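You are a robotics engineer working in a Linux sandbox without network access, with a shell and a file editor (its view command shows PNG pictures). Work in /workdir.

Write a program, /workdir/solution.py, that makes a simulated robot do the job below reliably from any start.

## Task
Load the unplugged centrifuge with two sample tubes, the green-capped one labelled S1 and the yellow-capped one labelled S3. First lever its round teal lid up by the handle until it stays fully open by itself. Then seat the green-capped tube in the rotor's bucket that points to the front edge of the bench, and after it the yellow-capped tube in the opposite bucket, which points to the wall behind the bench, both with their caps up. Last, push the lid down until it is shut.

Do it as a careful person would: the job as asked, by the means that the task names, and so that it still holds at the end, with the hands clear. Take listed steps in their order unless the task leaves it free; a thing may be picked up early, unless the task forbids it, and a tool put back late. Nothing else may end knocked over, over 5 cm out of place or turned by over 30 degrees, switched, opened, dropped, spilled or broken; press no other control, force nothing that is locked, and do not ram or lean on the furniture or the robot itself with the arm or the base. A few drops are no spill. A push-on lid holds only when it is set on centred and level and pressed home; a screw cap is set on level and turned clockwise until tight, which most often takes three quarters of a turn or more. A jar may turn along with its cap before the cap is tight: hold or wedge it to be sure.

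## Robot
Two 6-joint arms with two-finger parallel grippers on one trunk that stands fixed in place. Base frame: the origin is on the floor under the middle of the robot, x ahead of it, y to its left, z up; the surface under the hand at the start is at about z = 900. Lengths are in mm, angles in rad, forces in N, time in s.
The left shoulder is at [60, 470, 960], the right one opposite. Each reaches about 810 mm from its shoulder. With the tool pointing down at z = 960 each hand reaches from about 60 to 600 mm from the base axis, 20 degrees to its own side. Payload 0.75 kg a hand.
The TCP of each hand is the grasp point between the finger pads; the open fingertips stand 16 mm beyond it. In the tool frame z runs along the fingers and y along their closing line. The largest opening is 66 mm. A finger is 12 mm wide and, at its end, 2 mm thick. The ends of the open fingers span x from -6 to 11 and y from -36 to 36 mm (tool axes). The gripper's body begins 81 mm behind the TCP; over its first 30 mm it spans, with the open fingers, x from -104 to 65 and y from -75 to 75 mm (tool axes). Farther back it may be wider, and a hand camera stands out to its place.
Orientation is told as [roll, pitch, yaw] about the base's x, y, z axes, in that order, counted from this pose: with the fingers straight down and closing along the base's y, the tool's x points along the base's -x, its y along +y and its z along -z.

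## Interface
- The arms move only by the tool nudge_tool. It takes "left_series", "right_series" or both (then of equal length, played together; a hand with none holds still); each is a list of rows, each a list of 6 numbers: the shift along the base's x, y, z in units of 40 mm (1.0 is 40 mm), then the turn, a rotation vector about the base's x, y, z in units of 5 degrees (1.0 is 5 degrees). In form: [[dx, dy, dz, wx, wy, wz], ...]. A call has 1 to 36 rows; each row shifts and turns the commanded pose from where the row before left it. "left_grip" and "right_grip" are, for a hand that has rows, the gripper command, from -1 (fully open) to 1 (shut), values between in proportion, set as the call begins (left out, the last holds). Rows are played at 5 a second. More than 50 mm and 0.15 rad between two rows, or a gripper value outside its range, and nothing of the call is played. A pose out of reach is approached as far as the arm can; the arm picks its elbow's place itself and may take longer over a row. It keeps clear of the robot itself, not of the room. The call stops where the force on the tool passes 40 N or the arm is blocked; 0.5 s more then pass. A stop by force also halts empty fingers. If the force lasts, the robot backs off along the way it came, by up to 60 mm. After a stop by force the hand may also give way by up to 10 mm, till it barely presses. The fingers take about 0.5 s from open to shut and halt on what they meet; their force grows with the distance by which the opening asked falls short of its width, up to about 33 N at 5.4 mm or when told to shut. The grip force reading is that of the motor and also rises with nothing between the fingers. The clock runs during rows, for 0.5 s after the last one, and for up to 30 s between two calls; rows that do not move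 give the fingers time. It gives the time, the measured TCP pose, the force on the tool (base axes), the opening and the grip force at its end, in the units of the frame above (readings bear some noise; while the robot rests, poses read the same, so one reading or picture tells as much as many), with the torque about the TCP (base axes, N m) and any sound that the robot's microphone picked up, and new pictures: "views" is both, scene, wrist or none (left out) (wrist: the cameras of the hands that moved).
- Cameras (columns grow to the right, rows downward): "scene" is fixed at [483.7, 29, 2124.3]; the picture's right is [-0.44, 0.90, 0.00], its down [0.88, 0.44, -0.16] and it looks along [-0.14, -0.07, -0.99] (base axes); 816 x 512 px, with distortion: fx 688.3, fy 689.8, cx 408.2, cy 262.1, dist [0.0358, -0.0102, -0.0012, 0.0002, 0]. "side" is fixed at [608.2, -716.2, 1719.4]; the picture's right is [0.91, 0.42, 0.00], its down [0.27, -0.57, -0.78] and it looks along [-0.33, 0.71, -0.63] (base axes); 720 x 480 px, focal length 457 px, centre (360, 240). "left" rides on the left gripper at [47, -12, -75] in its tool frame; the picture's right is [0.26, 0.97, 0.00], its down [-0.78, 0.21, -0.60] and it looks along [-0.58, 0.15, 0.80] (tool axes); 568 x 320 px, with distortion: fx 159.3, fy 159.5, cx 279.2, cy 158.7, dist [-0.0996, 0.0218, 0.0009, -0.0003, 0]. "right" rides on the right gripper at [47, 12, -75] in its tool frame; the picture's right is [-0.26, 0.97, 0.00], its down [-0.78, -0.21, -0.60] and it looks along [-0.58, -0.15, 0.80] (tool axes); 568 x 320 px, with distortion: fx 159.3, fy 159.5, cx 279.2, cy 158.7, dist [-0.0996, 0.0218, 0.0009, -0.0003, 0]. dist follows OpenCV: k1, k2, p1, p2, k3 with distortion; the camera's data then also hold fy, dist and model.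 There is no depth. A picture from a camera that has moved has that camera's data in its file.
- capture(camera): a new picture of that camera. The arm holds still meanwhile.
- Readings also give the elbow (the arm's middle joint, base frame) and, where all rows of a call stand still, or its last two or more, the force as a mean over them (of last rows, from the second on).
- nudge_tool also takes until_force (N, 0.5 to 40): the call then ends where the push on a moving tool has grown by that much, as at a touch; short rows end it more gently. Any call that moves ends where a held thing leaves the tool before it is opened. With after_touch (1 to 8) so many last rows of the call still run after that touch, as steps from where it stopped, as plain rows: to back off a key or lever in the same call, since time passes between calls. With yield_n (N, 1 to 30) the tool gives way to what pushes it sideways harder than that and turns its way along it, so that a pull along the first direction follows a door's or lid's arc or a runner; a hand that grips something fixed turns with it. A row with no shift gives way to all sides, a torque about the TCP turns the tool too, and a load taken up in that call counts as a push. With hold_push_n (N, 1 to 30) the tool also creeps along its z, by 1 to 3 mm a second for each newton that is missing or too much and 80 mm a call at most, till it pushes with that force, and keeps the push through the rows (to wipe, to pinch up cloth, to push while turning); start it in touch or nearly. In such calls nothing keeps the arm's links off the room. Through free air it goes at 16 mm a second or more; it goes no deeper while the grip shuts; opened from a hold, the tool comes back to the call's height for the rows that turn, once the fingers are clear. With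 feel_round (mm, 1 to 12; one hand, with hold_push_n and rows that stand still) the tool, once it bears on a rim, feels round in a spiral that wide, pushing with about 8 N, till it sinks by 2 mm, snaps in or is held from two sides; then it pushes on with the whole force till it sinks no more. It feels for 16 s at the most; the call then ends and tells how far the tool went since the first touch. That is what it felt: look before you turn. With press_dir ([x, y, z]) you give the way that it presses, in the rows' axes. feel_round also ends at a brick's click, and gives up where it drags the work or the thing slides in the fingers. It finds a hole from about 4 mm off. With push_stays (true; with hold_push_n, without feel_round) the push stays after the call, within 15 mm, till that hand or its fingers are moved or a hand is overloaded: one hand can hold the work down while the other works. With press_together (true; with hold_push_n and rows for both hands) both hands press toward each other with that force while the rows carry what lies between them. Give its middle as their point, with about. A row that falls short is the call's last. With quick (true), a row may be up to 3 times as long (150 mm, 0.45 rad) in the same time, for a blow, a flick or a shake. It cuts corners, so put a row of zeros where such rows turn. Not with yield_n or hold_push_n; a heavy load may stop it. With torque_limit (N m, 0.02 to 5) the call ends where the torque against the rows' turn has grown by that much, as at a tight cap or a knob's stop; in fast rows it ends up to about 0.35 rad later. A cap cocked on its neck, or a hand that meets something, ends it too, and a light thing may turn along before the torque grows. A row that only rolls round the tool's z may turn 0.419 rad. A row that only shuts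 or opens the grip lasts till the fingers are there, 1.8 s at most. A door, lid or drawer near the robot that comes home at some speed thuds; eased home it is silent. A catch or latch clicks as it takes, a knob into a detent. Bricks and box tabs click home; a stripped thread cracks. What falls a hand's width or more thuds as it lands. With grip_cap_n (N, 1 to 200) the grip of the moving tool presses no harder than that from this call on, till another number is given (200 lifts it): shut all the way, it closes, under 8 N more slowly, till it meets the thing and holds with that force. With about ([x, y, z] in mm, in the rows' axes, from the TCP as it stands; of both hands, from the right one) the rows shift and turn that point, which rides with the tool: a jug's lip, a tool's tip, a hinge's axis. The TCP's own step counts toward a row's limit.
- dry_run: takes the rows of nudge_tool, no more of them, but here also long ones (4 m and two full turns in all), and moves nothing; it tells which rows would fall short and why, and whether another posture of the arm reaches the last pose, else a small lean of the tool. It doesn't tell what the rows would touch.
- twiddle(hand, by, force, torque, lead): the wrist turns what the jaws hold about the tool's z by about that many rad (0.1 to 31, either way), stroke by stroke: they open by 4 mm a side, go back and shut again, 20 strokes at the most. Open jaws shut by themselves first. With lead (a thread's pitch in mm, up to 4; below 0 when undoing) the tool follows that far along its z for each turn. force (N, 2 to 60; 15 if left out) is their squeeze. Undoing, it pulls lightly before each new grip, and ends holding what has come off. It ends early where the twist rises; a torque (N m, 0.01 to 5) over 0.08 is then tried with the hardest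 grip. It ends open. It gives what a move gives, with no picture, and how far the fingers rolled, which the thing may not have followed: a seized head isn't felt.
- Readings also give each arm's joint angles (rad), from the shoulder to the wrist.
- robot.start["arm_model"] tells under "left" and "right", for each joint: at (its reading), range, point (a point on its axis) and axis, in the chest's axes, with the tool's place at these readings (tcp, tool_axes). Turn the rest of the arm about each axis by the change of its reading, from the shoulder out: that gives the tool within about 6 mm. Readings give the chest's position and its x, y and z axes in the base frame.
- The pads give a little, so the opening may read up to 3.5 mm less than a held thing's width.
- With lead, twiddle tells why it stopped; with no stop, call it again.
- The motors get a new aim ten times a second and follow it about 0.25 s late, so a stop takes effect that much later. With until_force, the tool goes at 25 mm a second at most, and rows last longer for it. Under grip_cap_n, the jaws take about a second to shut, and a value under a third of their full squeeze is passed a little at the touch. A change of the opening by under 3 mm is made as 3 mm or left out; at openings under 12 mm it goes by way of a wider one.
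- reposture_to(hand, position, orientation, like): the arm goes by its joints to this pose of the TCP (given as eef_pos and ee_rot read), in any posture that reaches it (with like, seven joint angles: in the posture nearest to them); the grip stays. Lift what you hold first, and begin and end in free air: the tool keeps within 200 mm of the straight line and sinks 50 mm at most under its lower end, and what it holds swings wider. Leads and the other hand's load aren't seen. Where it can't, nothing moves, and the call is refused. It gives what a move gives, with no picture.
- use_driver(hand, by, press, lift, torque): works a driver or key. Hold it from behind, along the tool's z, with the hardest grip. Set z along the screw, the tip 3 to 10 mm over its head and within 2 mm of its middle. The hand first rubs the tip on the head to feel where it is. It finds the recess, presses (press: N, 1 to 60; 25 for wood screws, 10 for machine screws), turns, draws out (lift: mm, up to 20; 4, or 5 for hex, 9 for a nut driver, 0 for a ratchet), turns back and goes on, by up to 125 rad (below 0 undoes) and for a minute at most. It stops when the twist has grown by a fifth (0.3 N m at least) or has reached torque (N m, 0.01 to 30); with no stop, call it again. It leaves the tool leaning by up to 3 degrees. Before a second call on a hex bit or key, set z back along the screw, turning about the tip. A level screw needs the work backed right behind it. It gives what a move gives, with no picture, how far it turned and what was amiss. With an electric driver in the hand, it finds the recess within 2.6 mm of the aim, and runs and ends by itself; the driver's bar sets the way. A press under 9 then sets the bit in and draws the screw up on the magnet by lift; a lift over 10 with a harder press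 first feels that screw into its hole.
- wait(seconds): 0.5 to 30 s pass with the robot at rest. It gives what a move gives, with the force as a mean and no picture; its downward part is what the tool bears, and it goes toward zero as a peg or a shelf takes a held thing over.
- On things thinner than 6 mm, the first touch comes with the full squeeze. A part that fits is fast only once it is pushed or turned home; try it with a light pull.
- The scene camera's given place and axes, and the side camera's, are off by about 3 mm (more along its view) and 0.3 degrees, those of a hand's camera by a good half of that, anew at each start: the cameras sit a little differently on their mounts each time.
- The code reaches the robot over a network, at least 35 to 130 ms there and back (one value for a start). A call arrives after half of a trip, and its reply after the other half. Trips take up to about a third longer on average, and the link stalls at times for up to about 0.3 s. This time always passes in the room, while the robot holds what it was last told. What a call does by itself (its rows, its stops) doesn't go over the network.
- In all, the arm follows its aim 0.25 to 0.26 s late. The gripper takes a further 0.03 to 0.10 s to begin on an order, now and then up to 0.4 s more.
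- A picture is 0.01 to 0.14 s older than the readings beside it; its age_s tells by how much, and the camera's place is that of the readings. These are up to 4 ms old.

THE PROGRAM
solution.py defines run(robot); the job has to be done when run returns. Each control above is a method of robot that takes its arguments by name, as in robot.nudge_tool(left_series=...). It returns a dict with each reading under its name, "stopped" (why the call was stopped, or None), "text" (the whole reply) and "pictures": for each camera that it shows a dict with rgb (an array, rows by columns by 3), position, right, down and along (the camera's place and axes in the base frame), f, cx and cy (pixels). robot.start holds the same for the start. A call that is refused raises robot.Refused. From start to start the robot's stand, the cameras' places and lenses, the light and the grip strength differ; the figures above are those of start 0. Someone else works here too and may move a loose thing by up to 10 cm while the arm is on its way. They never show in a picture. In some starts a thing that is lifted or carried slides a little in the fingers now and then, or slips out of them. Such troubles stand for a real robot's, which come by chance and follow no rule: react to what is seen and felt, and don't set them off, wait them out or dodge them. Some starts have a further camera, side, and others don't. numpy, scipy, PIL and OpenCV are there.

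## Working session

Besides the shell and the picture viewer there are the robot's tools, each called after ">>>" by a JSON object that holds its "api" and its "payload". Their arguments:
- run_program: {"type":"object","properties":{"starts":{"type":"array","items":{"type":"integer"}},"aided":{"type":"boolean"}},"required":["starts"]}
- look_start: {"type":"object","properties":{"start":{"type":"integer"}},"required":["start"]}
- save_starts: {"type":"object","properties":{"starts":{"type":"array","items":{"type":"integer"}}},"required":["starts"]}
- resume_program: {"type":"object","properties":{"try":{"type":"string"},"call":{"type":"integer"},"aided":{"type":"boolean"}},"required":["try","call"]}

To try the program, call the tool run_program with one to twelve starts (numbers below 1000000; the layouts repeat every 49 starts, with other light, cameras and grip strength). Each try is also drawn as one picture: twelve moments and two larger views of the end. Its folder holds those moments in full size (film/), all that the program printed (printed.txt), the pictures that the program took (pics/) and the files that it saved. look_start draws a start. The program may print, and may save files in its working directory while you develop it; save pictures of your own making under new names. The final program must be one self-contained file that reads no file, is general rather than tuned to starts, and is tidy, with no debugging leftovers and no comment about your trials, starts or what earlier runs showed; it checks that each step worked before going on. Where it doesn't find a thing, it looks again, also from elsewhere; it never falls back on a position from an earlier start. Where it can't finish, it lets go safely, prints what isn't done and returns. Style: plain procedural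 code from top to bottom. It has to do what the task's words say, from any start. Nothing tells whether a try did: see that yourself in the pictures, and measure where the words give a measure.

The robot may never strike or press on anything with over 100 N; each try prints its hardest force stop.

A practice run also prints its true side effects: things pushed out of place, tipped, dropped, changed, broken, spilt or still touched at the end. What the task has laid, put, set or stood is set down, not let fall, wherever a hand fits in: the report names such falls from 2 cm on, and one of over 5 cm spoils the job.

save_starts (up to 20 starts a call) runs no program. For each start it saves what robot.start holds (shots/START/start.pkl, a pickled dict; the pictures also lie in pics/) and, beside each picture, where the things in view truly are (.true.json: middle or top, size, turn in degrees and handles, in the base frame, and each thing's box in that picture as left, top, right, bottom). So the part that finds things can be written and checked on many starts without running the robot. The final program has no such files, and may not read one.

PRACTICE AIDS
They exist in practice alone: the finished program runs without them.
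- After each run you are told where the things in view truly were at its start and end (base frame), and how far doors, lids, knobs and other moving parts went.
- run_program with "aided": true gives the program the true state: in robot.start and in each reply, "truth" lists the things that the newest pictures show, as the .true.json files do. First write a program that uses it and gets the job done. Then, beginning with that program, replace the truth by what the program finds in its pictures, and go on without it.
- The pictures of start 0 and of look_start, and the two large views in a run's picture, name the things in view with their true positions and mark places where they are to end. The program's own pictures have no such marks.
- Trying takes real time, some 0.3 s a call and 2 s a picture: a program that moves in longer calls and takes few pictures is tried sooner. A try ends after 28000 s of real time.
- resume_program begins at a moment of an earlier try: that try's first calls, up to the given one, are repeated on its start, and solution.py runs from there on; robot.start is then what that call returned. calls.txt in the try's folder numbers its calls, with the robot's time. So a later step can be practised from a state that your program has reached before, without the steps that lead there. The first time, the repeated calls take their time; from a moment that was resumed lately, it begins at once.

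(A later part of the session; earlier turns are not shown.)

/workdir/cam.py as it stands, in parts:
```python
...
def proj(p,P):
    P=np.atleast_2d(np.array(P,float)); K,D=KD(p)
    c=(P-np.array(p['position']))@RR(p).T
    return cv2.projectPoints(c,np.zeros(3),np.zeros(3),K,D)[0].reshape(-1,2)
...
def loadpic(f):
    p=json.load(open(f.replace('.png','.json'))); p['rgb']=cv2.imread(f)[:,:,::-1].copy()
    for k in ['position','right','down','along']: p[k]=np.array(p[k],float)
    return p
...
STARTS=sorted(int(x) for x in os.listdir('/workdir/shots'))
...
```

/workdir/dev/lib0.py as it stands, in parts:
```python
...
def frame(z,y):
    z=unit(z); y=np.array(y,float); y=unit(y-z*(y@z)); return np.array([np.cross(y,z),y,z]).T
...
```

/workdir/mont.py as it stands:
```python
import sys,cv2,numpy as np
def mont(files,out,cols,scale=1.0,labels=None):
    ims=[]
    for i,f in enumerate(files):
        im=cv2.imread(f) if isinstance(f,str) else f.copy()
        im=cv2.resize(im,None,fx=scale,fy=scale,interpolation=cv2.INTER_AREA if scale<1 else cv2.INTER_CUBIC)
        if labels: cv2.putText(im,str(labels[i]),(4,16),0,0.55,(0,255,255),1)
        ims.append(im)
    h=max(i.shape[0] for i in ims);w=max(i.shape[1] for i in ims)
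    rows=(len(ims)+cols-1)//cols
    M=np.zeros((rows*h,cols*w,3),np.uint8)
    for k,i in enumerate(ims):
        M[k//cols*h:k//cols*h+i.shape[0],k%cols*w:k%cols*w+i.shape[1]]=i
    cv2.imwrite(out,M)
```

```bash
cd /workdir; mkdir -p src; cat > src/a_geometry.py <<'E'
import cv2
import numpy as np
from scipy.spatial.transform import Rotation

X, Y, Z = np.eye(3)


# ---------------------------------------------------------------- geometry

def unit(v):
    v = np.asarray(v, float)
    return v / np.maximum(np.linalg.norm(v, axis=-1, keepdims=True), 1e-9)


def length(v):
    return float(np.linalg.norm(v))


def turn(vector):
    return Rotation.from_rotvec(vector).as_matrix()


def turn_vector(matrix):
    return Rotation.from_matrix(matrix).as_rotvec()


def turn_between(a, b):
    """The rotation vector of the shortest turn from direction a to direction b."""
    axis = np.cross(a, b)
    return unit(axis) * np.arctan2(length(axis), a @ b)


def pose(place, axes=np.eye(3)):
    result = np.eye(4)
    result[:3, :3], result[:3, 3] = axes, place
    return result


def pose_along(place, z, y):
    """The pose with that z axis and its y axis as near to y as can be."""
    z = unit(z)
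    y = unit(y - z * (y @ z))
    return pose(place, np.column_stack([np.cross(y, z), y, z]))


def apply(frame, points):
    return np.asarray(points, float) @ frame[:3, :3].T + frame[:3, 3]


def inverse(frame):
    return pose(-frame[:3, :3].T @ frame[:3, 3], frame[:3, :3].T)


def motion(shift, rotation, pivot):
    """The rigid motion that turns about pivot and then shifts."""
    axes = turn(rotation)
    return pose(pivot - axes @ pivot + shift, axes)


def heading(angle):
    return np.array([np.cos(angle), np.sin(angle), 0.0])


def bearing(v):
    return float(np.arctan2(v[1], v[0]))


def wrapped(angle, period=2 * np.pi):
    return (angle + period / 2) % period - period / 2


E
cat > src/b_vision.py <<'E'
# ---------------------------------------------------------------- cameras

def make_view(picture):
    """A picture with its lens, its pose and an empty mask of hidden pixels."""
    axes = np.column_stack([picture["right"], picture["down"], picture["along"]])
    rgb = np.asarray(picture["rgb"], np.float32)
    return {"rgb": rgb,
            "pose": pose(picture["position"], Rotation.from_matrix(axes).as_matrix()),
            "focal": np.array([picture["f"], picture.get("fy", picture["f"])]),
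            "centre": np.array([picture["cx"], picture["cy"]]) - PIXEL_ORIGIN,
            "dist": np.array(picture.get("dist", np.zeros(5)), float),
            "hidden": np.zeros(rgb.shape[:2], np.uint8)}


def moved_view(view, change):
    return dict(view, pose=change @ view["pose"])


def eye(view):
    return view["pose"][:3, 3]


def project(view, points):
    """Pixels of the points, and which of them lie in front of the lens."""
    local = apply(inverse(view["pose"]), np.atleast_2d(points))
    off_axis = np.hypot(local[:, 0], local[:, 1])
    depth = np.maximum(local[:, 2], np.maximum(off_axis / 2.6, 1e-3))
    x, y = local[:, 0] / depth, local[:, 1] / depth
    k1, k2, p1, p2, k3 = view["dist"]
    r2 = x * x + y * y
    gain = 1 + r2 * (k1 + r2 * (k2 + r2 * k3))
    bent = np.column_stack([x * gain + 2 * p1 * x * y + p2 * (r2 + 2 * x * x),
                            y * gain + p1 * (r2 + 2 * y * y) + 2 * p2 * x * y])
    return bent * view["focal"] + view["centre"], local[:, 2] >= depth


def rays(view, pixels):
    bent = (np.asarray(pixels, float).reshape(-1, 1, 2) - view["centre"]) / view["focal"]
    flat = cv2.undistortPointsIter(bent, np.eye(3), view["dist"], None, None, (3, 40, 1e-8)).reshape(-1, 2)
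    return unit(np.column_stack([flat, np.ones(len(flat))])) @ view["pose"][:3, :3].T


def at_height(view, pixels, height):
    ways = rays(view, pixels)
    return eye(view) + ways * ((height - eye(view)[2]) / np.minimum(ways[:, 2], -1e-3))[:, None]


def sample(image, pixels, mode=cv2.INTER_LINEAR):
    """The image at a two-dimensional array of pixels."""
    return cv2.remap(image, pixels.astype(np.float32), None, mode, borderMode=cv2.BORDER_REPLICATE)


def in_sight(view, pixels):
    """Which of a two-dimensional array of pixels are in the picture and not hidden."""
    rows, columns = view["hidden"].shape
    inside = (pixels.min(axis=-1) > 2) & (pixels[..., 0] < columns - 3) & (pixels[..., 1] < rows - 3)
    return inside & (sample(view["hidden"], pixels, cv2.INTER_NEAREST) == 0)


def hiding(view, solids, margin=3):
    """The view with the pixels hidden that convex solids (arrays of corners) cover."""
    hidden = view["hidden"].copy()
    for corners in solids:
        chords = np.linspace(corners[:, None], corners[None, :], 4).reshape(-1, 3)
        pixels, ahead = project(view, chords)
        if ahead.sum() > 2:
            hull = cv2.convexHull(np.round(pixels[ahead]).astype(np.int32))
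            cv2.fillConvexPoly(hidden, hull, 1)
            cv2.polylines(hidden, [hull], True, 1, 2 * margin + 1)
    return dict(view, hidden=hidden)


# ---------------------------------------------------------------- fitting outlines to pictures
# An outline is an array with a row for each edge point: its place, its tangent, the way to the edge's outer
# side, the colour step from inner to outer side (ANY where it is not known) and its weight (0 where unseen).

ANY = np.zeros(3)
LIGHTER = unit([1, 1, 1])
REDDER = unit([1, -0.35, -0.65])
LESS_GREEN = unit([0.55, -1, 0.45])


def edge_points(places, tangent, outward, step, weight=1.0):
    edges = np.empty((len(places), 13))
    edges[:, :3], edges[:, 3:6], edges[:, 6:9], edges[:, 9:12], edges[:, 12] = places, tangent, outward, step, weight
    return edges


def circle_edges(centre, radius, count, step, weight=1.0):
    """A circle about an axis along z."""
    angles = (np.arange(count) + 0.5) * 2 * np.pi / count
    outward = np.column_stack([np.cos(angles), np.sin(angles), np.zeros(count)])
    return edge_points(centre + radius * outward, np.cross(Z, outward), outward, step, weight)


def rod_edges(start, end, radius, viewer, count, step, weight=1.0):
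    """The two sides of a cylinder as they are seen from viewer."""
    start, end = np.asarray(start, float), np.asarray(end, float)
    axis = unit(end - start)
    toward = viewer - start - axis * ((viewer - start) @ axis)
    near = min(radius / max(length(toward), 1e-6), 1.0)
    sides = [near * unit(toward) + sign * np.sqrt(1 - near ** 2) * np.cross(axis, unit(toward)) for sign in (1, -1)]
    return np.vstack([edge_points(np.linspace(start, end, count) + radius * side, axis, side, step,
                                  weight * (near < 0.9)) for side in sides])


def facing(edges, viewer):
    """Whether the surface whose normal is the edge's outward way faces the viewer."""
    return np.sum((viewer - edges[:, :3]) * edges[:, 6:9], axis=1) > 0


def traced(view, edges):
    """Pixels, outward normals and weights of an outline in a view."""
    pixels, ahead = project(view, edges[:, :3])
    along = unit(project(view, edges[:, :3] + 0.05 * edges[:, 3:6])[0] - pixels)
    normals = np.column_stack([along[:, 1], -along[:, 0]])
    outward = project(view, edges[:, :3] + 0.05 * edges[:, 6:9])[0] - pixels
    normals[np.sum(normals * outward, axis=1) < 0] *= -1
    return pixels, normals, edges[:, 12] * ahead


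def contrast(image, pixels, normals, steps, reach):
    """The relative colour step across each edge point (first axis) at several pixels (second axis)."""
    outer = sample(image, pixels + reach * normals[:, None])
    inner = sample(image, pixels - reach * normals[:, None])
    change = (outer - inner) / (0.5 * (outer + inner).mean(axis=-1, keepdims=True) + 40)
    expected = np.einsum("nmc,nc->nm", change, steps)
    return np.where(steps.any(axis=1)[:, None], expected, np.linalg.norm(change, axis=-1))


def linearised(outlines, values, spread):
    """For each view: itself, the traced outline, its colour steps and its pixels' change per spread."""
    base = outlines(values)
    varied = [outlines(values + 0.01 * spread * axis) for axis in np.eye(len(values))]
    result = []
    for index, (view, edges) in enumerate(base):
        pixels, normals, weights = traced(view, edges)
        slopes = np.stack([project(v[index][0], v[index][1][:, :3])[0] - pixels for v in varied], axis=-1) / 0.01
        keep = weights > 0
        if keep.any():
            result.append((view, pixels[keep], normals[keep], weights[keep], edges[keep, 9:12], slopes[keep]))
    return result


def search_outlines(outlines, spread, rng):
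    """A coarse random search for the values at which the outlines lie on edges."""
    size = len(spread)
    trials = rng.normal(size=(2500, size)) * rng.uniform(0.3, 1.3, (2500, 1))
    middle = np.zeros(size)
    for blur in (2.0, 1.6, 1.3, 1.0, 0.8):
        score = -0.5 * np.sum(trials ** 2, axis=1)
        for view, pixels, normals, weights, steps, slopes in linearised(outlines, middle * spread, spread):
            tried = pixels[:, None] + np.swapaxes(slopes @ (trials - middle).T, 1, 2)
            found = contrast(cv2.GaussianBlur(view["rgb"], (0, 0), blur), tried, normals, steps, blur + 0.3)
            score += 0.5 * weights @ np.where(in_sight(view, tried), found / (np.abs(found) + 0.12), 0.2)
        best = trials[np.argsort(-score)[:30]]
        middle = best[0]
        jitter = rng.multivariate_normal(np.zeros(size), np.atleast_2d(np.cov(best.T)) + 1e-4 * np.eye(size), 1200)
        trials = np.vstack([best, best[rng.integers(30, size=1200)] + jitter * rng.uniform(0.1, 0.7, (1200, 1))])
    return middle * spread


def nearest_edges(view, pixels, normals, steps, reach):
    """For each point, the offset along its normal to the best edge, and how clear that edge is (0 to 1)."""
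    offsets = np.arange(-reach - 0.5, reach + 0.75, 0.5)
    tried = pixels[:, None] + offsets[:, None] * normals[:, None]
    colours = sample(view["rgb"], tried + 0.8 * normals[:, None], cv2.INTER_CUBIC)
    behind = sample(view["rgb"], tried - 0.8 * normals[:, None], cv2.INTER_CUBIC)
    change = (colours - behind) / (colours.mean(axis=(1, 2), keepdims=True) + 40)
    found = np.where(steps.any(axis=1)[:, None], np.einsum("nmc,nc->nm", change, steps),
                     np.linalg.norm(change, axis=-1))
    before, here, after = found[:, :-2], found[:, 1:-1], found[:, 2:]
    peaks = (here >= before) & (here > after) & (here > 0.03) & in_sight(view, tried)[:, 1:-1]
    clearness = peaks * here ** 2 / (here ** 2 + 0.08 ** 2)
    liking = clearness * np.abs(here) ** 0.3 * np.exp(-0.5 * (offsets[1:-1] / reach) ** 2)
    pick = np.arange(len(pixels)), np.argmax(liking, axis=1)
    bend = np.minimum(before[pick] - 2 * here[pick] + after[pick], -1e-6)
    fraction = np.clip(0.5 * (before[pick] - after[pick]) / bend, -0.5, 0.5)
    return offsets[1:-1][pick[1]] + 0.5 * fraction, clearness[pick]


def refine_outlines(outlines, spread, values):
    """Robust least squares on the edges near the outlines, with the spread as a prior about zero."""
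    size = len(spread)
    for reach, scale in ((3, 1.5), (2.5, 1.0), (2, 0.7), (1.5, 0.5), (1.5, 0.5)):
        slopes, offsets, weights, expected = [np.zeros((0, size))], [[]], [[]], 0.0
        for view, pixels, normals, weight, steps, slope in linearised(outlines, values, spread):
            offset, clearness = nearest_edges(view, pixels, normals, steps, reach)
            weight = weight * in_sight(view, pixels[None])[0]
            expected += weight.sum()
            slopes.append(np.einsum("nc,ncd->nd", normals, slope))
            offsets.append(offset)
            weights.append(weight * clearness)
        slopes, offsets, weights = np.vstack(slopes), np.concatenate(offsets), np.concatenate(weights)
        step = np.zeros(size)
        for _ in range(4):
            trust = weights / (1 + ((offsets - slopes @ step) / (2 * scale)) ** 2) ** 2
            information = (slopes.T * trust) @ slopes / EDGE_NOISE ** 2 + np.eye(size)
            step = np.linalg.solve(information, (slopes.T * trust) @ offsets / EDGE_NOISE ** 2 - values / spread)
        values = values + step * spread
    return {"values": values, "covariance": np.linalg.inv(information) * np.outer(spread, spread),
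            "support": trust.sum(), "share": trust.sum() / max(expected, 1.0),
            "score": trust.sum() - 0.25 * expected - np.sum((values / spread) ** 2)}


def fit_outlines(outlines, spread, searches=2):
    """The values for which outlines(values), a list of (view, outline), best matches the pictures."""
    spread = np.asarray(spread, float)
    rng = np.random.default_rng(1)
    guesses = [np.zeros(len(spread))] + [search_outlines(outlines, spread, rng) for _ in range(searches)]
    return max((refine_outlines(outlines, spread, guess) for guess in guesses), key=lambda fit: fit["score"])


E
cat > dv.py <<'E'
import glob,os,sys,json,pickle,time
PIXEL_ORIGIN=0.0; EDGE_NOISE=0.7
for f in sorted(glob.glob('/workdir/src/*.py')): exec(compile(open(f).read(),f,'exec'))
from mont import mont
from cam import loadpic,load,centre,STARTS
def draw(view,edges,s=2,im=None,col=(0,0,255)):
    if im is None:
        im=view['rgb'][:,:,::-1].copy(); im[view['hidden']>0]=im[view['hidden']>0]*0.8+(40,0,0)
        im=cv2.resize(im.clip(0,255).astype('uint8'),None,fx=s,fy=s,interpolation=cv2.INTER_CUBIC)
    px,n,w=traced(view,edges); ok=(w>0)&in_sight(view,px[None])[0]
    for u in (px[ok]+.5)*s-.5: cv2.circle(im,tuple(np.round(u*16).astype(int)),12,col,-1,cv2.LINE_AA,4)
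    return im
E
cat > x1.py <<'E'
from dv import *
d='runs/011_start2/pics/'
C=np.array([540,50,0.])
V=[make_view(loadpic(d+f+'_left.png')) for f in ['035','038','041','044','047','056']]
def chamber(view,g):
    gi,go,gz,bi,bo,bz,ri,rz,br=g
    e=eye(view)
    E=[circle_edges(gz*Z,gi,120,-LIGHTER),circle_edges(gz*Z,go,120,LIGHTER),circle_edges(rz*Z,ri,120,LIGHTER)]
    for k in range(4):
        c=br*heading(k*np.pi/2)
        o=circle_edges(c+bz*Z,bo,24,LIGHTER);o[:,12]=~facing(o,e)
        E+=[circle_edges(c+bz*Z,bi,20,LIGHTER),o,rod_edges(c+(bz-2)*Z,c+(bz-25)*Z,bo,e,6,LIGHTER)]
    return np.vstack(E)
g0=np.array([104,111,1054,9,13,1012,100,1053,55])
for v in V: v['hidden'][135:]=1; v['pose']=pose(-C)@v['pose']
def cam(v,x): return moved_view(v,motion(x[:3],x[3:6],eye(v)))
sp=[6]*3+[.04]*3
W=[]
for v in V:
    t=time.time();f=fit_outlines(lambda x:[(cam(v,x),chamber(cam(v,x),g0))],sp);print(f['values'][:3],np.degrees(f['values'][3:]),f['share'],time.time()-t);W.append(cam(v,f['values']))
ol=lambda x:[(cam(v,x[9+6*i:]),chamber(cam(v,x[9+6*i:]),g0+x[:9])) for i,v in enumerate(W)]
f=fit_outlines(ol,[2,2,2,1,1,3,2,.01,.01]+sp*len(W),0);f=refine_outlines(ol,np.array([2,2,2,1,1,3,2,.01,.01]+sp*len(W)),f['values'])
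print((g0+f['values'][:9]).round(2).tolist(),f['share'])
for v,(w,e) in zip(V,ol(f['values'])): print(eye(w)-eye(v),np.degrees(turn_vector((w['pose']@inverse(v['pose']))[:3,:3])))
mont([draw(w,e,2.5)[:380,400:1400] for w,e in ol(f['values'])][:4],'m.png',2)
E
python3 x1.py
```

```text
[-1.8 -0.  -1. ] [-1.  -2.  -1.9] 0.6145301832570762 1.2584469318389893
[ 0.8 -1.   1.4] [-0.8 -1.2 -1.7] 0.45908430752829565 1.1685543060302734
[-1.4  0.2  0.1] [-0.7 -2.1 -1.2] 0.7138663258459146 0.9135279655456543
[-3.7  3.9  2.2] [-0.6 -2.8 -3. ] 0.6833327559672272 0.6371059417724609
[-0.7  3.   2.6] [-1.  -2.4 -1.9] 0.6914680907415255 0.6354362964630127
[-0.7 -2.9  0.5] [-1.1 -1.9 -1.5] 0.5726268387494043 1.0554962158203125
[105.16, 111.92, 1052.58, 8.87, 11.94, 1011.49, 99.54, 1053.0, 55.0] 0.7003475070984122
[-2.2  1.  -0.7] [-1.  -1.9 -2.1]
[-1.1  1.3 -0.5] [-1.3 -1.9 -2.1]
[-0.7  0.5 -0.3] [-0.6 -2.  -1.3]
[-4.3  4.5  1.2] [-0.7 -3.  -3.6]
[-3.  -3.5  2.6] [-0.1 -2.2  1.8]
[-2.2 -0.4  0.7] [-1.2 -1.9 -1.9]
```

View /workdir/m.png

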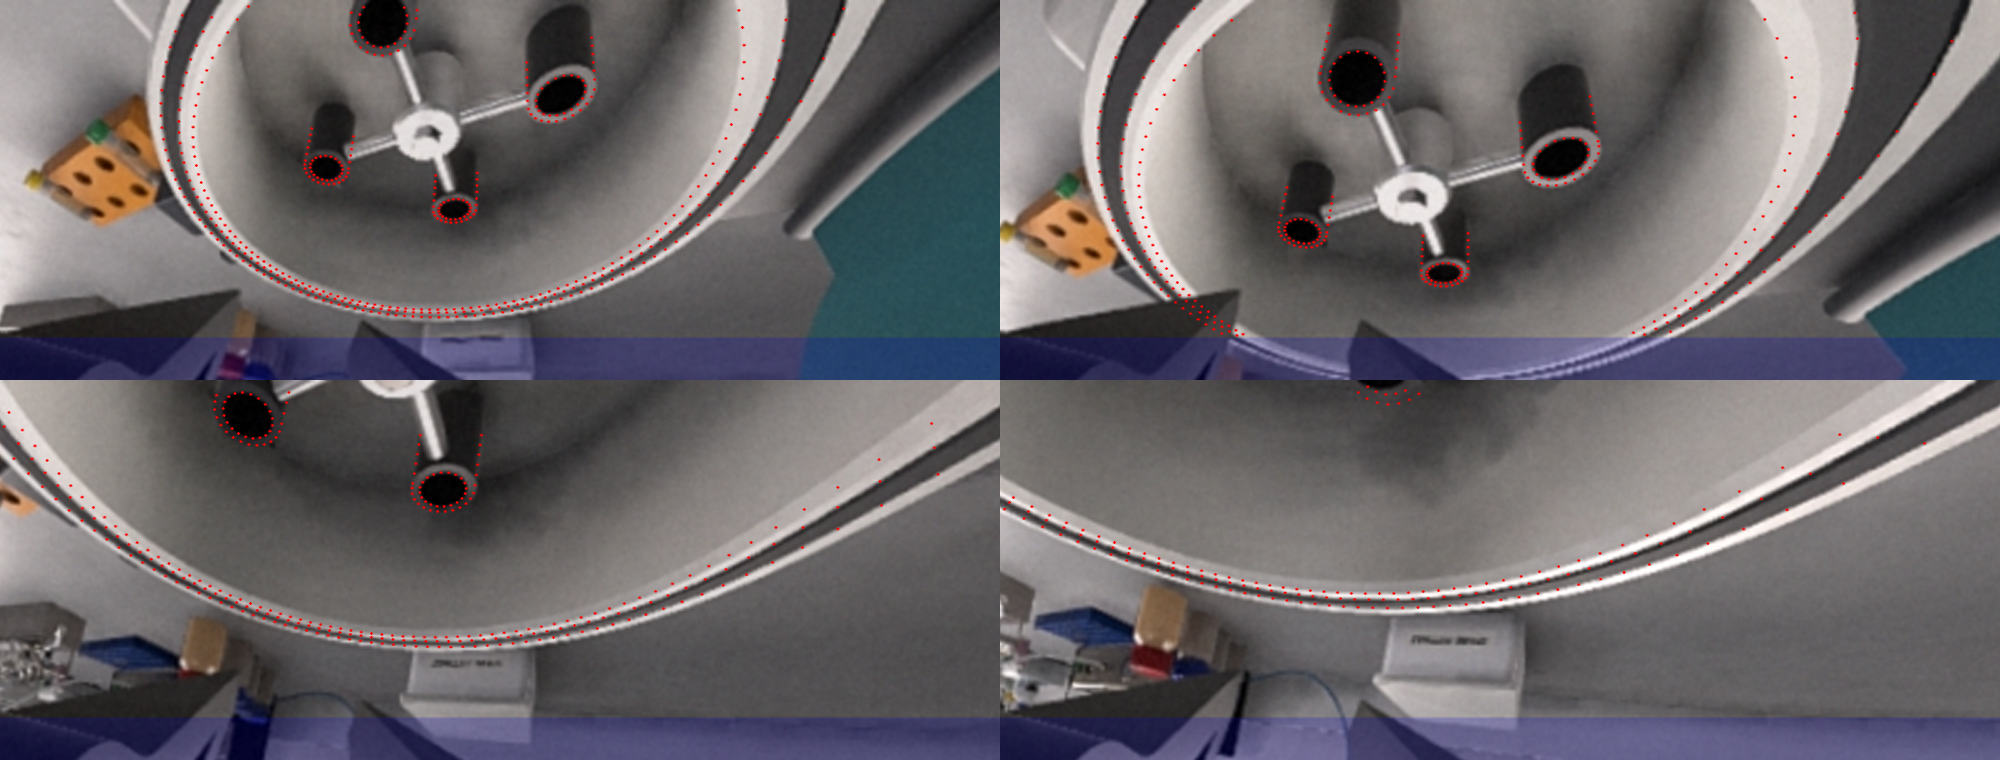

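```bash
cd /workdir && ls && ls dev src runs && cat src/a_geometry.py && cat src/b_vision.py
```

```text
cam.py
dev
dv.py
jl.py
kin.py
m.png
mont.py
pics
runs
shots
solution.py
src
start0
summ.py
x1.py
dev:
lib0.py
t1.py
t2.py
t3.py
t4.py
t5.py
t6.py

runs:
004_start2
005_start2
006_start0
007_start2
008_start2
009_start2
010_start2
011_start2
012_start2
012_start5

src:
a_geometry.py
b_vision.py
import cv2
import numpy as np
from scipy.spatial.transform import Rotation

X, Y, Z = np.eye(3)


# ---------------------------------------------------------------- geometry

def unit(v):
    v = np.asarray(v, float)
    return v / np.maximum(np.linalg.norm(v, axis=-1, keepdims=True), 1e-9)


def length(v):
    return float(np.linalg.norm(v))


def turn(vector):
    return Rotation.from_rotvec(vector).as_matrix()


def turn_vector(matrix):
    return Rotation.from_matrix(matrix).as_rotvec()


def turn_between(a, b):
    """The rotation vector of the shortest turn from direction a to direction b."""
    axis = np.cross(a, b)
    return unit(axis) * np.arctan2(length(axis), a @ b)


def pose(place, axes=np.eye(3)):
    result = np.eye(4)
    result[:3, :3], result[:3, 3] = axes, place
    return result


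def pose_along(place, z, y):
    """The pose with that z axis and its y axis as near to y as can be."""
    z = unit(z)
    y = unit(y - z * (y @ z))
    return pose(place, np.column_stack([np.cross(y, z), y, z]))


def apply(frame, points):
    return np.asarray(points, float) @ frame[:3, :3].T + frame[:3, 3]


def inverse(frame):
    return pose(-frame[:3, :3].T @ frame[:3, 3], frame[:3, :3].T)


def motion(shift, rotation, pivot):
    """The rigid motion that turns about pivot and then shifts."""
    axes = turn(rotation)
    return pose(pivot - axes @ pivot + shift, axes)


def heading(angle):
    return np.array([np.cos(angle), np.sin(angle), 0.0])


def bearing(v):
    return float(np.arctan2(v[1], v[0]))


def wrapped(angle, period=2 * np.pi):
    return (angle + period / 2) % period - period / 2


# ---------------------------------------------------------------- cameras

def make_view(picture):
    """A picture with its lens, its pose and an empty mask of hidden pixels."""
    axes = np.column_stack([picture["right"], picture["down"], picture["along"]])
    rgb = np.asarray(picture["rgb"], np.float32)
    return {"rgb": rgb,
            "pose": pose(picture["position"], Rotation.from_matrix(axes).as_matrix()),
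            "focal": np.array([picture["f"], picture.get("fy", picture["f"])]),
            "centre": np.array([picture["cx"], picture["cy"]]) - PIXEL_ORIGIN,
            "dist": np.array(picture.get("dist", np.zeros(5)), float),
            "hidden": np.zeros(rgb.shape[:2], np.uint8)}


def moved_view(view, change):
    return dict(view, pose=change @ view["pose"])


def eye(view):
    return view["pose"][:3, 3]


def project(view, points):
    """Pixels of the points, and which of them lie in front of the lens."""
    local = apply(inverse(view["pose"]), np.atleast_2d(points))
    off_axis = np.hypot(local[:, 0], local[:, 1])
    depth = np.maximum(local[:, 2], np.maximum(off_axis / 2.6, 1e-3))
    x, y = local[:, 0] / depth, local[:, 1] / depth
    k1, k2, p1, p2, k3 = view["dist"]
    r2 = x * x + y * y
    gain = 1 + r2 * (k1 + r2 * (k2 + r2 * k3))
    bent = np.column_stack([x * gain + 2 * p1 * x * y + p2 * (r2 + 2 * x * x),
                            y * gain + p1 * (r2 + 2 * y * y) + 2 * p2 * x * y])
    return bent * view["focal"] + view["centre"], local[:, 2] >= depth


def rays(view, pixels):
    bent = (np.asarray(pixels, float).reshape(-1, 1, 2) - view["centre"]) / view["focal"]
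    flat = cv2.undistortPointsIter(bent, np.eye(3), view["dist"], None, None, (3, 40, 1e-8)).reshape(-1, 2)
    return unit(np.column_stack([flat, np.ones(len(flat))])) @ view["pose"][:3, :3].T


def at_height(view, pixels, height):
    ways = rays(view, pixels)
    return eye(view) + ways * ((height - eye(view)[2]) / np.minimum(ways[:, 2], -1e-3))[:, None]


def sample(image, pixels, mode=cv2.INTER_LINEAR):
    """The image at a two-dimensional array of pixels."""
    return cv2.remap(image, pixels.astype(np.float32), None, mode, borderMode=cv2.BORDER_REPLICATE)


def in_sight(view, pixels):
    """Which of a two-dimensional array of pixels are in the picture and not hidden."""
    rows, columns = view["hidden"].shape
    inside = (pixels.min(axis=-1) > 2) & (pixels[..., 0] < columns - 3) & (pixels[..., 1] < rows - 3)
    return inside & (sample(view["hidden"], pixels, cv2.INTER_NEAREST) == 0)


def hiding(view, solids, margin=3):
    """The view with the pixels hidden that convex solids (arrays of corners) cover."""
    hidden = view["hidden"].copy()
    for corners in solids:
        chords = np.linspace(corners[:, None], corners[None, :], 4).reshape(-1, 3)
        pixels, ahead = project(view, chords)
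        if ahead.sum() > 2:
            hull = cv2.convexHull(np.round(pixels[ahead]).astype(np.int32))
            cv2.fillConvexPoly(hidden, hull, 1)
            cv2.polylines(hidden, [hull], True, 1, 2 * margin + 1)
    return dict(view, hidden=hidden)


# ---------------------------------------------------------------- fitting outlines to pictures
# An outline is an array with a row for each edge point: its place, its tangent, the way to the edge's outer
# side, the colour step from inner to outer side (ANY where it is not known) and its weight (0 where unseen).

ANY = np.zeros(3)
LIGHTER = unit([1, 1, 1])
REDDER = unit([1, -0.35, -0.65])
LESS_GREEN = unit([0.55, -1, 0.45])


def edge_points(places, tangent, outward, step, weight=1.0):
    edges = np.empty((len(places), 13))
    edges[:, :3], edges[:, 3:6], edges[:, 6:9], edges[:, 9:12], edges[:, 12] = places, tangent, outward, step, weight
    return edges


def circle_edges(centre, radius, count, step, weight=1.0):
    """A circle about an axis along z."""
    angles = (np.arange(count) + 0.5) * 2 * np.pi / count
    outward = np.column_stack([np.cos(angles), np.sin(angles), np.zeros(count)])
    return edge_points(centre + radius * outward, np.cross(Z, outward), outward, step, weight)


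def rod_edges(start, end, radius, viewer, count, step, weight=1.0):
    """The two sides of a cylinder as they are seen from viewer."""
    start, end = np.asarray(start, float), np.asarray(end, float)
    axis = unit(end - start)
    toward = viewer - start - axis * ((viewer - start) @ axis)
    near = min(radius / max(length(toward), 1e-6), 1.0)
    sides = [near * unit(toward) + sign * np.sqrt(1 - near ** 2) * np.cross(axis, unit(toward)) for sign in (1, -1)]
    return np.vstack([edge_points(np.linspace(start, end, count) + radius * side, axis, side, step,
                                  weight * (near < 0.9)) for side in sides])


def facing(edges, viewer):
    """Whether the surface whose normal is the edge's outward way faces the viewer."""
    return np.sum((viewer - edges[:, :3]) * edges[:, 6:9], axis=1) > 0


def traced(view, edges):
    """Pixels, outward normals and weights of an outline in a view."""
    pixels, ahead = project(view, edges[:, :3])
    along = unit(project(view, edges[:, :3] + 0.05 * edges[:, 3:6])[0] - pixels)
    normals = np.column_stack([along[:, 1], -along[:, 0]])
    outward = project(view, edges[:, :3] + 0.05 * edges[:, 6:9])[0] - pixels
    normals[np.sum(normals * outward, axis=1) < 0] *= -1
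    return pixels, normals, edges[:, 12] * ahead


def contrast(image, pixels, normals, steps, reach):
    """The relative colour step across each edge point (first axis) at several pixels (second axis)."""
    outer = sample(image, pixels + reach * normals[:, None])
    inner = sample(image, pixels - reach * normals[:, None])
    change = (outer - inner) / (0.5 * (outer + inner).mean(axis=-1, keepdims=True) + 40)
    expected = np.einsum("nmc,nc->nm", change, steps)
    return np.where(steps.any(axis=1)[:, None], expected, np.linalg.norm(change, axis=-1))


def linearised(outlines, values, spread):
    """For each view: itself, the traced outline, its colour steps and its pixels' change per spread."""
    base = outlines(values)
    varied = [outlines(values + 0.01 * spread * axis) for axis in np.eye(len(values))]
    result = []
    for index, (view, edges) in enumerate(base):
        pixels, normals, weights = traced(view, edges)
        slopes = np.stack([project(v[index][0], v[index][1][:, :3])[0] - pixels for v in varied], axis=-1) / 0.01
        keep = weights > 0
        if keep.any():
            result.append((view, pixels[keep], normals[keep], weights[keep], edges[keep, 9:12], slopes[keep]))
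    return result


def search_outlines(outlines, spread, rng):
    """A coarse random search for the values at which the outlines lie on edges."""
    size = len(spread)
    trials = rng.normal(size=(2500, size)) * rng.uniform(0.3, 1.3, (2500, 1))
    middle = np.zeros(size)
    for blur in (2.0, 1.6, 1.3, 1.0, 0.8):
        score = -0.5 * np.sum(trials ** 2, axis=1)
        for view, pixels, normals, weights, steps, slopes in linearised(outlines, middle * spread, spread):
            tried = pixels[:, None] + np.swapaxes(slopes @ (trials - middle).T, 1, 2)
            found = contrast(cv2.GaussianBlur(view["rgb"], (0, 0), blur), tried, normals, steps, blur + 0.3)
            score += 0.5 * weights @ np.where(in_sight(view, tried), found / (np.abs(found) + 0.12), 0.2)
        best = trials[np.argsort(-score)[:30]]
        middle = best[0]
        jitter = rng.multivariate_normal(np.zeros(size), np.atleast_2d(np.cov(best.T)) + 1e-4 * np.eye(size), 1200)
        trials = np.vstack([best, best[rng.integers(30, size=1200)] + jitter * rng.uniform(0.1, 0.7, (1200, 1))])
    return middle * spread


def nearest_edges(view, pixels, normals, steps, reach):
    """For each point, the offset along its normal to the best edge, and how clear that edge is (0 to 1)."""
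    offsets = np.arange(-reach - 0.5, reach + 0.75, 0.5)
    tried = pixels[:, None] + offsets[:, None] * normals[:, None]
    colours = sample(view["rgb"], tried + 0.8 * normals[:, None], cv2.INTER_CUBIC)
    behind = sample(view["rgb"], tried - 0.8 * normals[:, None], cv2.INTER_CUBIC)
    change = (colours - behind) / (colours.mean(axis=(1, 2), keepdims=True) + 40)
    found = np.where(steps.any(axis=1)[:, None], np.einsum("nmc,nc->nm", change, steps),
                     np.linalg.norm(change, axis=-1))
    before, here, after = found[:, :-2], found[:, 1:-1], found[:, 2:]
    peaks = (here >= before) & (here > after) & (here > 0.03) & in_sight(view, tried)[:, 1:-1]
    clearness = peaks * here ** 2 / (here ** 2 + 0.08 ** 2)
    liking = clearness * np.abs(here) ** 0.3 * np.exp(-0.5 * (offsets[1:-1] / reach) ** 2)
    pick = np.arange(len(pixels)), np.argmax(liking, axis=1)
    bend = np.minimum(before[pick] - 2 * here[pick] + after[pick], -1e-6)
    fraction = np.clip(0.5 * (before[pick] - after[pick]) / bend, -0.5, 0.5)
    return offsets[1:-1][pick[1]] + 0.5 * fraction, clearness[pick]


def refine_outlines(outlines, spread, values):
    """Robust least squares on the edges near the outlines, with the spread as a prior about zero."""
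    size = len(spread)
    for reach, scale in ((3, 1.5), (2.5, 1.0), (2, 0.7), (1.5, 0.5), (1.5, 0.5)):
        slopes, offsets, weights, expected = [np.zeros((0, size))], [[]], [[]], 0.0
        for view, pixels, normals, weight, steps, slope in linearised(outlines, values, spread):
            offset, clearness = nearest_edges(view, pixels, normals, steps, reach)
            weight = weight * in_sight(view, pixels[None])[0]
            expected += weight.sum()
            slopes.append(np.einsum("nc,ncd->nd", normals, slope))
            offsets.append(offset)
            weights.append(weight * clearness)
        slopes, offsets, weights = np.vstack(slopes), np.concatenate(offsets), np.concatenate(weights)
        step = np.zeros(size)
        for _ in range(4):
            trust = weights / (1 + ((offsets - slopes @ step) / (2 * scale)) ** 2) ** 2
            information = (slopes.T * trust) @ slopes / EDGE_NOISE ** 2 + np.eye(size)
            step = np.linalg.solve(information, (slopes.T * trust) @ offsets / EDGE_NOISE ** 2 - values / spread)
        values = values + step * spread
    return {"values": values, "covariance": np.linalg.inv(information) * np.outer(spread, spread),
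            "support": trust.sum(), "share": trust.sum() / max(expected, 1.0),
            "score": trust.sum() - 0.25 * expected - np.sum((values / spread) ** 2)}


def fit_outlines(outlines, spread, searches=2):
    """The values for which outlines(values), a list of (view, outline), best matches the pictures."""
    spread = np.asarray(spread, float)
    rng = np.random.default_rng(1)
    guesses = [np.zeros(len(spread))] + [search_outlines(outlines, spread, rng) for _ in range(searches)]
    return max((refine_outlines(outlines, spread, guess) for guess in guesses), key=lambda fit: fit["score"])
```

```bash
cd /workdir && cat dev/lib0.py && cat dev/t4.py && cat dev/t5.py && cat dev/t6.py
```

```text
import numpy as np, cv2, pickle
from scipy.spatial.transform import Rotation as Rot
np.set_printoptions(precision=1,suppress=True,linewidth=200)
R0=np.diag([-1.,1,-1])
SH={'left':np.array([60,470,960.]),'right':np.array([60,-470,960.])}
S={}
LOG=[]
def unit(v): v=np.array(v,float); return v/np.linalg.norm(v)
def rv(v): return Rot.from_rotvec(v).as_matrix()
def lg(R): return Rot.from_matrix(R).as_rotvec()
def pose(r,h): return np.array(r[h+'_eef_pos']),Rot.from_euler('xyz',r[h+'_ee_rot']).as_matrix()@R0
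def frame(z,y):
    z=unit(z); y=np.array(y,float); y=unit(y-z*(y@z)); return np.array([np.cross(y,z),y,z]).T
def init(robot):
    S['robot']=robot; S['r']=robot.start
    for h in SH: S[h]=pose(robot.start,h)
def rows_to(a,b,step,ang):
    d=b[0]-a[0]; w=lg(b[1]@a[1].T)
    n=max(1,int(np.ceil(max(np.linalg.norm(d)/step,np.linalg.norm(w)/ang))))
    return [list(d/n/40)+list(np.degrees(w)/n/5)]*n
def show(h,r,tag=''):
    p,R=pose(r,h)
    print(tag,h,'t',r['time'],'cmd',S[h][0],'err',p-S[h][0],np.degrees(lg(R@S[h][1].T)),'F',r[h+'_wrist_force'],'gap',r[h+'_finger_gap'],(r['stopped'] or '')[:90], [l for l in r['text'].split('\n') if 'sound' in l or 'hear' in l] or '')
def path(h,poses,step=30,ang=0.12,grip=None,tag='',**kw):
    rows=[];a=S[h]
    for b in poses:
        b=(np.array(b[0],float),b[1]); rows+=rows_to(a,b,step,ang); a=b
    S[h]=a
    for i in range(0,len(rows),36):
        k=dict(kw); k[h+'_series']=rows[i:i+36]
        if i+36<len(rows): k.pop('views',None)
        if grip is not None: k[h+'_grip']=grip
        r=S['robot'].nudge_tool(**k)
        if r['stopped']:
            S[h]=pose(r,h); break
    S['r']=r; show(h,r,tag); LOG.append((tag,r,{g:S[g] for g in SH}))
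    return r
def go(h,p,R=None,**kw): return path(h,[(p,S[h][1] if R is None else R)],**kw)
def cap(c,tag=''):
    r=S['robot'].capture(camera=c); LOG.append((tag,r,{g:S[g] for g in SH})); return r
def gv(mm): return 1-2*mm/66
def truth(r,n): return [t for t in r.get('truth',[]) if n in t['name']]
def dump(): pickle.dump(LOG,open('log.pkl','wb'))
def settle(h,p,R,n=2,**kw):
    for i in range(n):
        q,Q=pose(S['r'],h)
        r=go(h,S[h][0]+(p-q),rv(lg(R@Q.T))@S[h][1],**(kw if i==n-1 else {}))
    return r
def reach(h,p,R,n=1,step=30,grip=None,**kw):
    p=np.array(p,float)
    q,Q=pose(S['r'],h)
    go(h,p+(S[h][0]-q),S[h][1]@Q.T@R,step=step,grip=grip)
    return settle(h,p,R,n,**kw)
def run(robot):
    init(robot)
    lid=truth(robot.start,'centrifuge lid')[0]
    H=np.array(lid['handles'][0]);P=np.array(lid['pivot'])
    e=np.radians(38);a=0.66;b=np.sqrt(1-a*a)
    z=np.array([a,-b*np.cos(e),-b*np.sin(e)]);R=frame(z,[0,np.sin(e),-np.cos(e)])
    H=H+[-15,0,0]
    print(np.linalg.norm(H-200*z-SH['left']))
    h='left'
    go('left',H-120*z+[0,0,40],R,grip=gv(30))
    reach('left',H-40*z+[0,0,5],R)
    reach('left',H+[0,0,2],R,step=10)
    cap('side')
    go('left',S['left'][0],grip=1,grip_cap_n=20)
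    q,Q=S['left']
    off=q-H
    t0=0
    for t in [10,20,30,40,50,60,70,80,90,96,100,104,108,112]:
        ps=[(P+rv([-np.radians(u),0,0])@(H-P)+off,rv([-np.radians(np.interp(u,[0,20,40,100],[0,20,34,45])),0,0])@Q) for u in np.linspace(t0,t,9)[1:]];t0=t
        r=path(h,ps,views='wrist',tag=str(t));now=truth(r,'centrifuge lid')[0]['now']
        d=pose(r,h)[0]-P
        print('LID',t,now,np.degrees(np.arctan2(d[2],-d[1]))-11.2,np.hypot(d[1],d[2]))
        if r['stopped'] or now>99.7: break
    cap('side')
    r=go('left',pose(r,h)[0]+[0,0,5])
    go('left',S['left'][0],grip=gv(30),grip_cap_n=200)
    r=go('left',S['left'][0]-70*S['left'][1][:,2],step=15,views='both')
    cap('side')
    for t in r['truth']:
        if 'bucket' in t['name']: print(t)
    dump()
    print("\n"*3000)
def tool(az,t):
    az,t=np.radians([az,t]);d=np.array([np.cos(az),np.sin(az),0])
    return frame(d*np.sin(t)-[0,0,np.cos(t)],[-d[1],d[0],0])
def run(robot):
    init(robot)
    C=np.array([540,50,0.])
    h='left'
    go(h,[340,330,1270],tool(-30,50))
    go(h,[350,100,1230],tool(-50,40))
    for p,az,t in [([-70,5,1150],-42,40),([-55,0,1110],-42,35),([-10,0,1130],-40,50),([55,0,1110],-38,52),([55,0,1085],-38,50)]:
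        reach(h,C+p,tool(az,t),views='both');cap('side')
    reach(h,C+[0,0,1160],tool(-40,50))
    reach(h,[380,30,1200],tool(-50,45),grip=gv(20))
    reach('right',[380,-120,1180],tool(50,75),grip=gv(20),views='both');cap('left');cap('side')
    dump()
    print("\n"*3000)
IDX=[0,1,3,4,5,6]
def fk(h,q):
    m=AM[h];R=np.eye(3);t=np.zeros(3);A=[];P=[]
    for i,j in enumerate(IDX):
        a=unit(m['axis'][j]);p=np.array(m['point'][j])
        A.append(R@a);P.append(R@p+t+[0,0,960])
        Q=rv(a*(q[i]-m['at'][j]));t=R@(p-Q@p)+t;R=R@Q
    p=R@np.array(m['tcp'])+t+[0,0,960];A=np.array(A);P=np.array(P)
    return p,Rot.from_matrix(R@np.array(m['tool_axes']).T).as_matrix(),np.vstack([np.cross(A,(p-P)/1000).T,A.T])
def ik(h,p,R,q):
    q=np.array(q,float)
    for i in range(60):
        a,B,J=fk(h,q);e=np.r_[(p-a)/1000,lg(R@B.T)]
        if np.abs(e).max()<1e-7: break
        d=np.linalg.solve(J.T@J+1e-6*np.eye(6),J.T@e);q+=d*min(1,0.3/np.abs(d).max())
    return q
def tool(az,t):
    az,t=np.radians([az,t]);d=np.array([np.cos(az),np.sin(az),0])
    return frame(d*np.sin(t)-[0,0,np.cos(t)],[-d[1],d[0],0])
AM={}
def run(robot):
    init(robot);AM.update(robot.start['arm_model'])
    D=[];rng=np.random.default_rng(0)
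    def jm(h,qc,tag):
        b=fk(h,qc)[:2];rows=rows_to(S[h],b,30,0.12)+[[0]*6];S[h]=b
        r=robot.nudge_tool(**{h+'_series':rows});S['r']=r
        if r['stopped']: S[h]=pose(r,h);print(r['stopped'])
        D.append((h,tag,qc.copy(),ik(h,*pose(r,h),qc),np.array(r[h+'_joint angles'])[IDX],r[h+'_wrist_force']))
    h='left'
    go(h,[540,80,1180],tool(-40,55))
    q=ik(h,*S[h],np.array(S['r'][h+'_joint angles'])[IDX])
    for j,st,n in [(0,1.5,12),(1,3,12),(3,4,12),(4,4,12)]:
        for sg in ([-1,1] if j==1 else [1,-1]):
            for k in range(n):
                q[j]+=sg*st/1000;jm(h,q,'s%d'%j)
    for h in ['left','right']:
        sg=1 if h=='left' else -1
        for k in range(8):
            d=rng.uniform(450,660);az=rng.uniform(10,40)*-sg
            z=rng.uniform(1190,1220) if h=='left' else rng.uniform(1040,1100)
            if h=='right': az=rng.uniform(0,15)
            p=SH[h]+[d*np.cos(np.radians(az)),d*np.sin(np.radians(az)),z-960]
            t=np.interp(d,[450,660],[30,65] if h=='left' else [15,55])
            go(h,p,tool(az+rng.uniform(-10,10),t))
            q=ik(h,*S[h],np.array(S['r'][h+'_joint angles'])[IDX]);jm(h,q,'new')
            for m in range(6): jm(h,q+rng.uniform(-1,1,6)*[.03,.03,.04,.08,.06,.08],'r')
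    pickle.dump(D,open('D.pkl','wb'))
```

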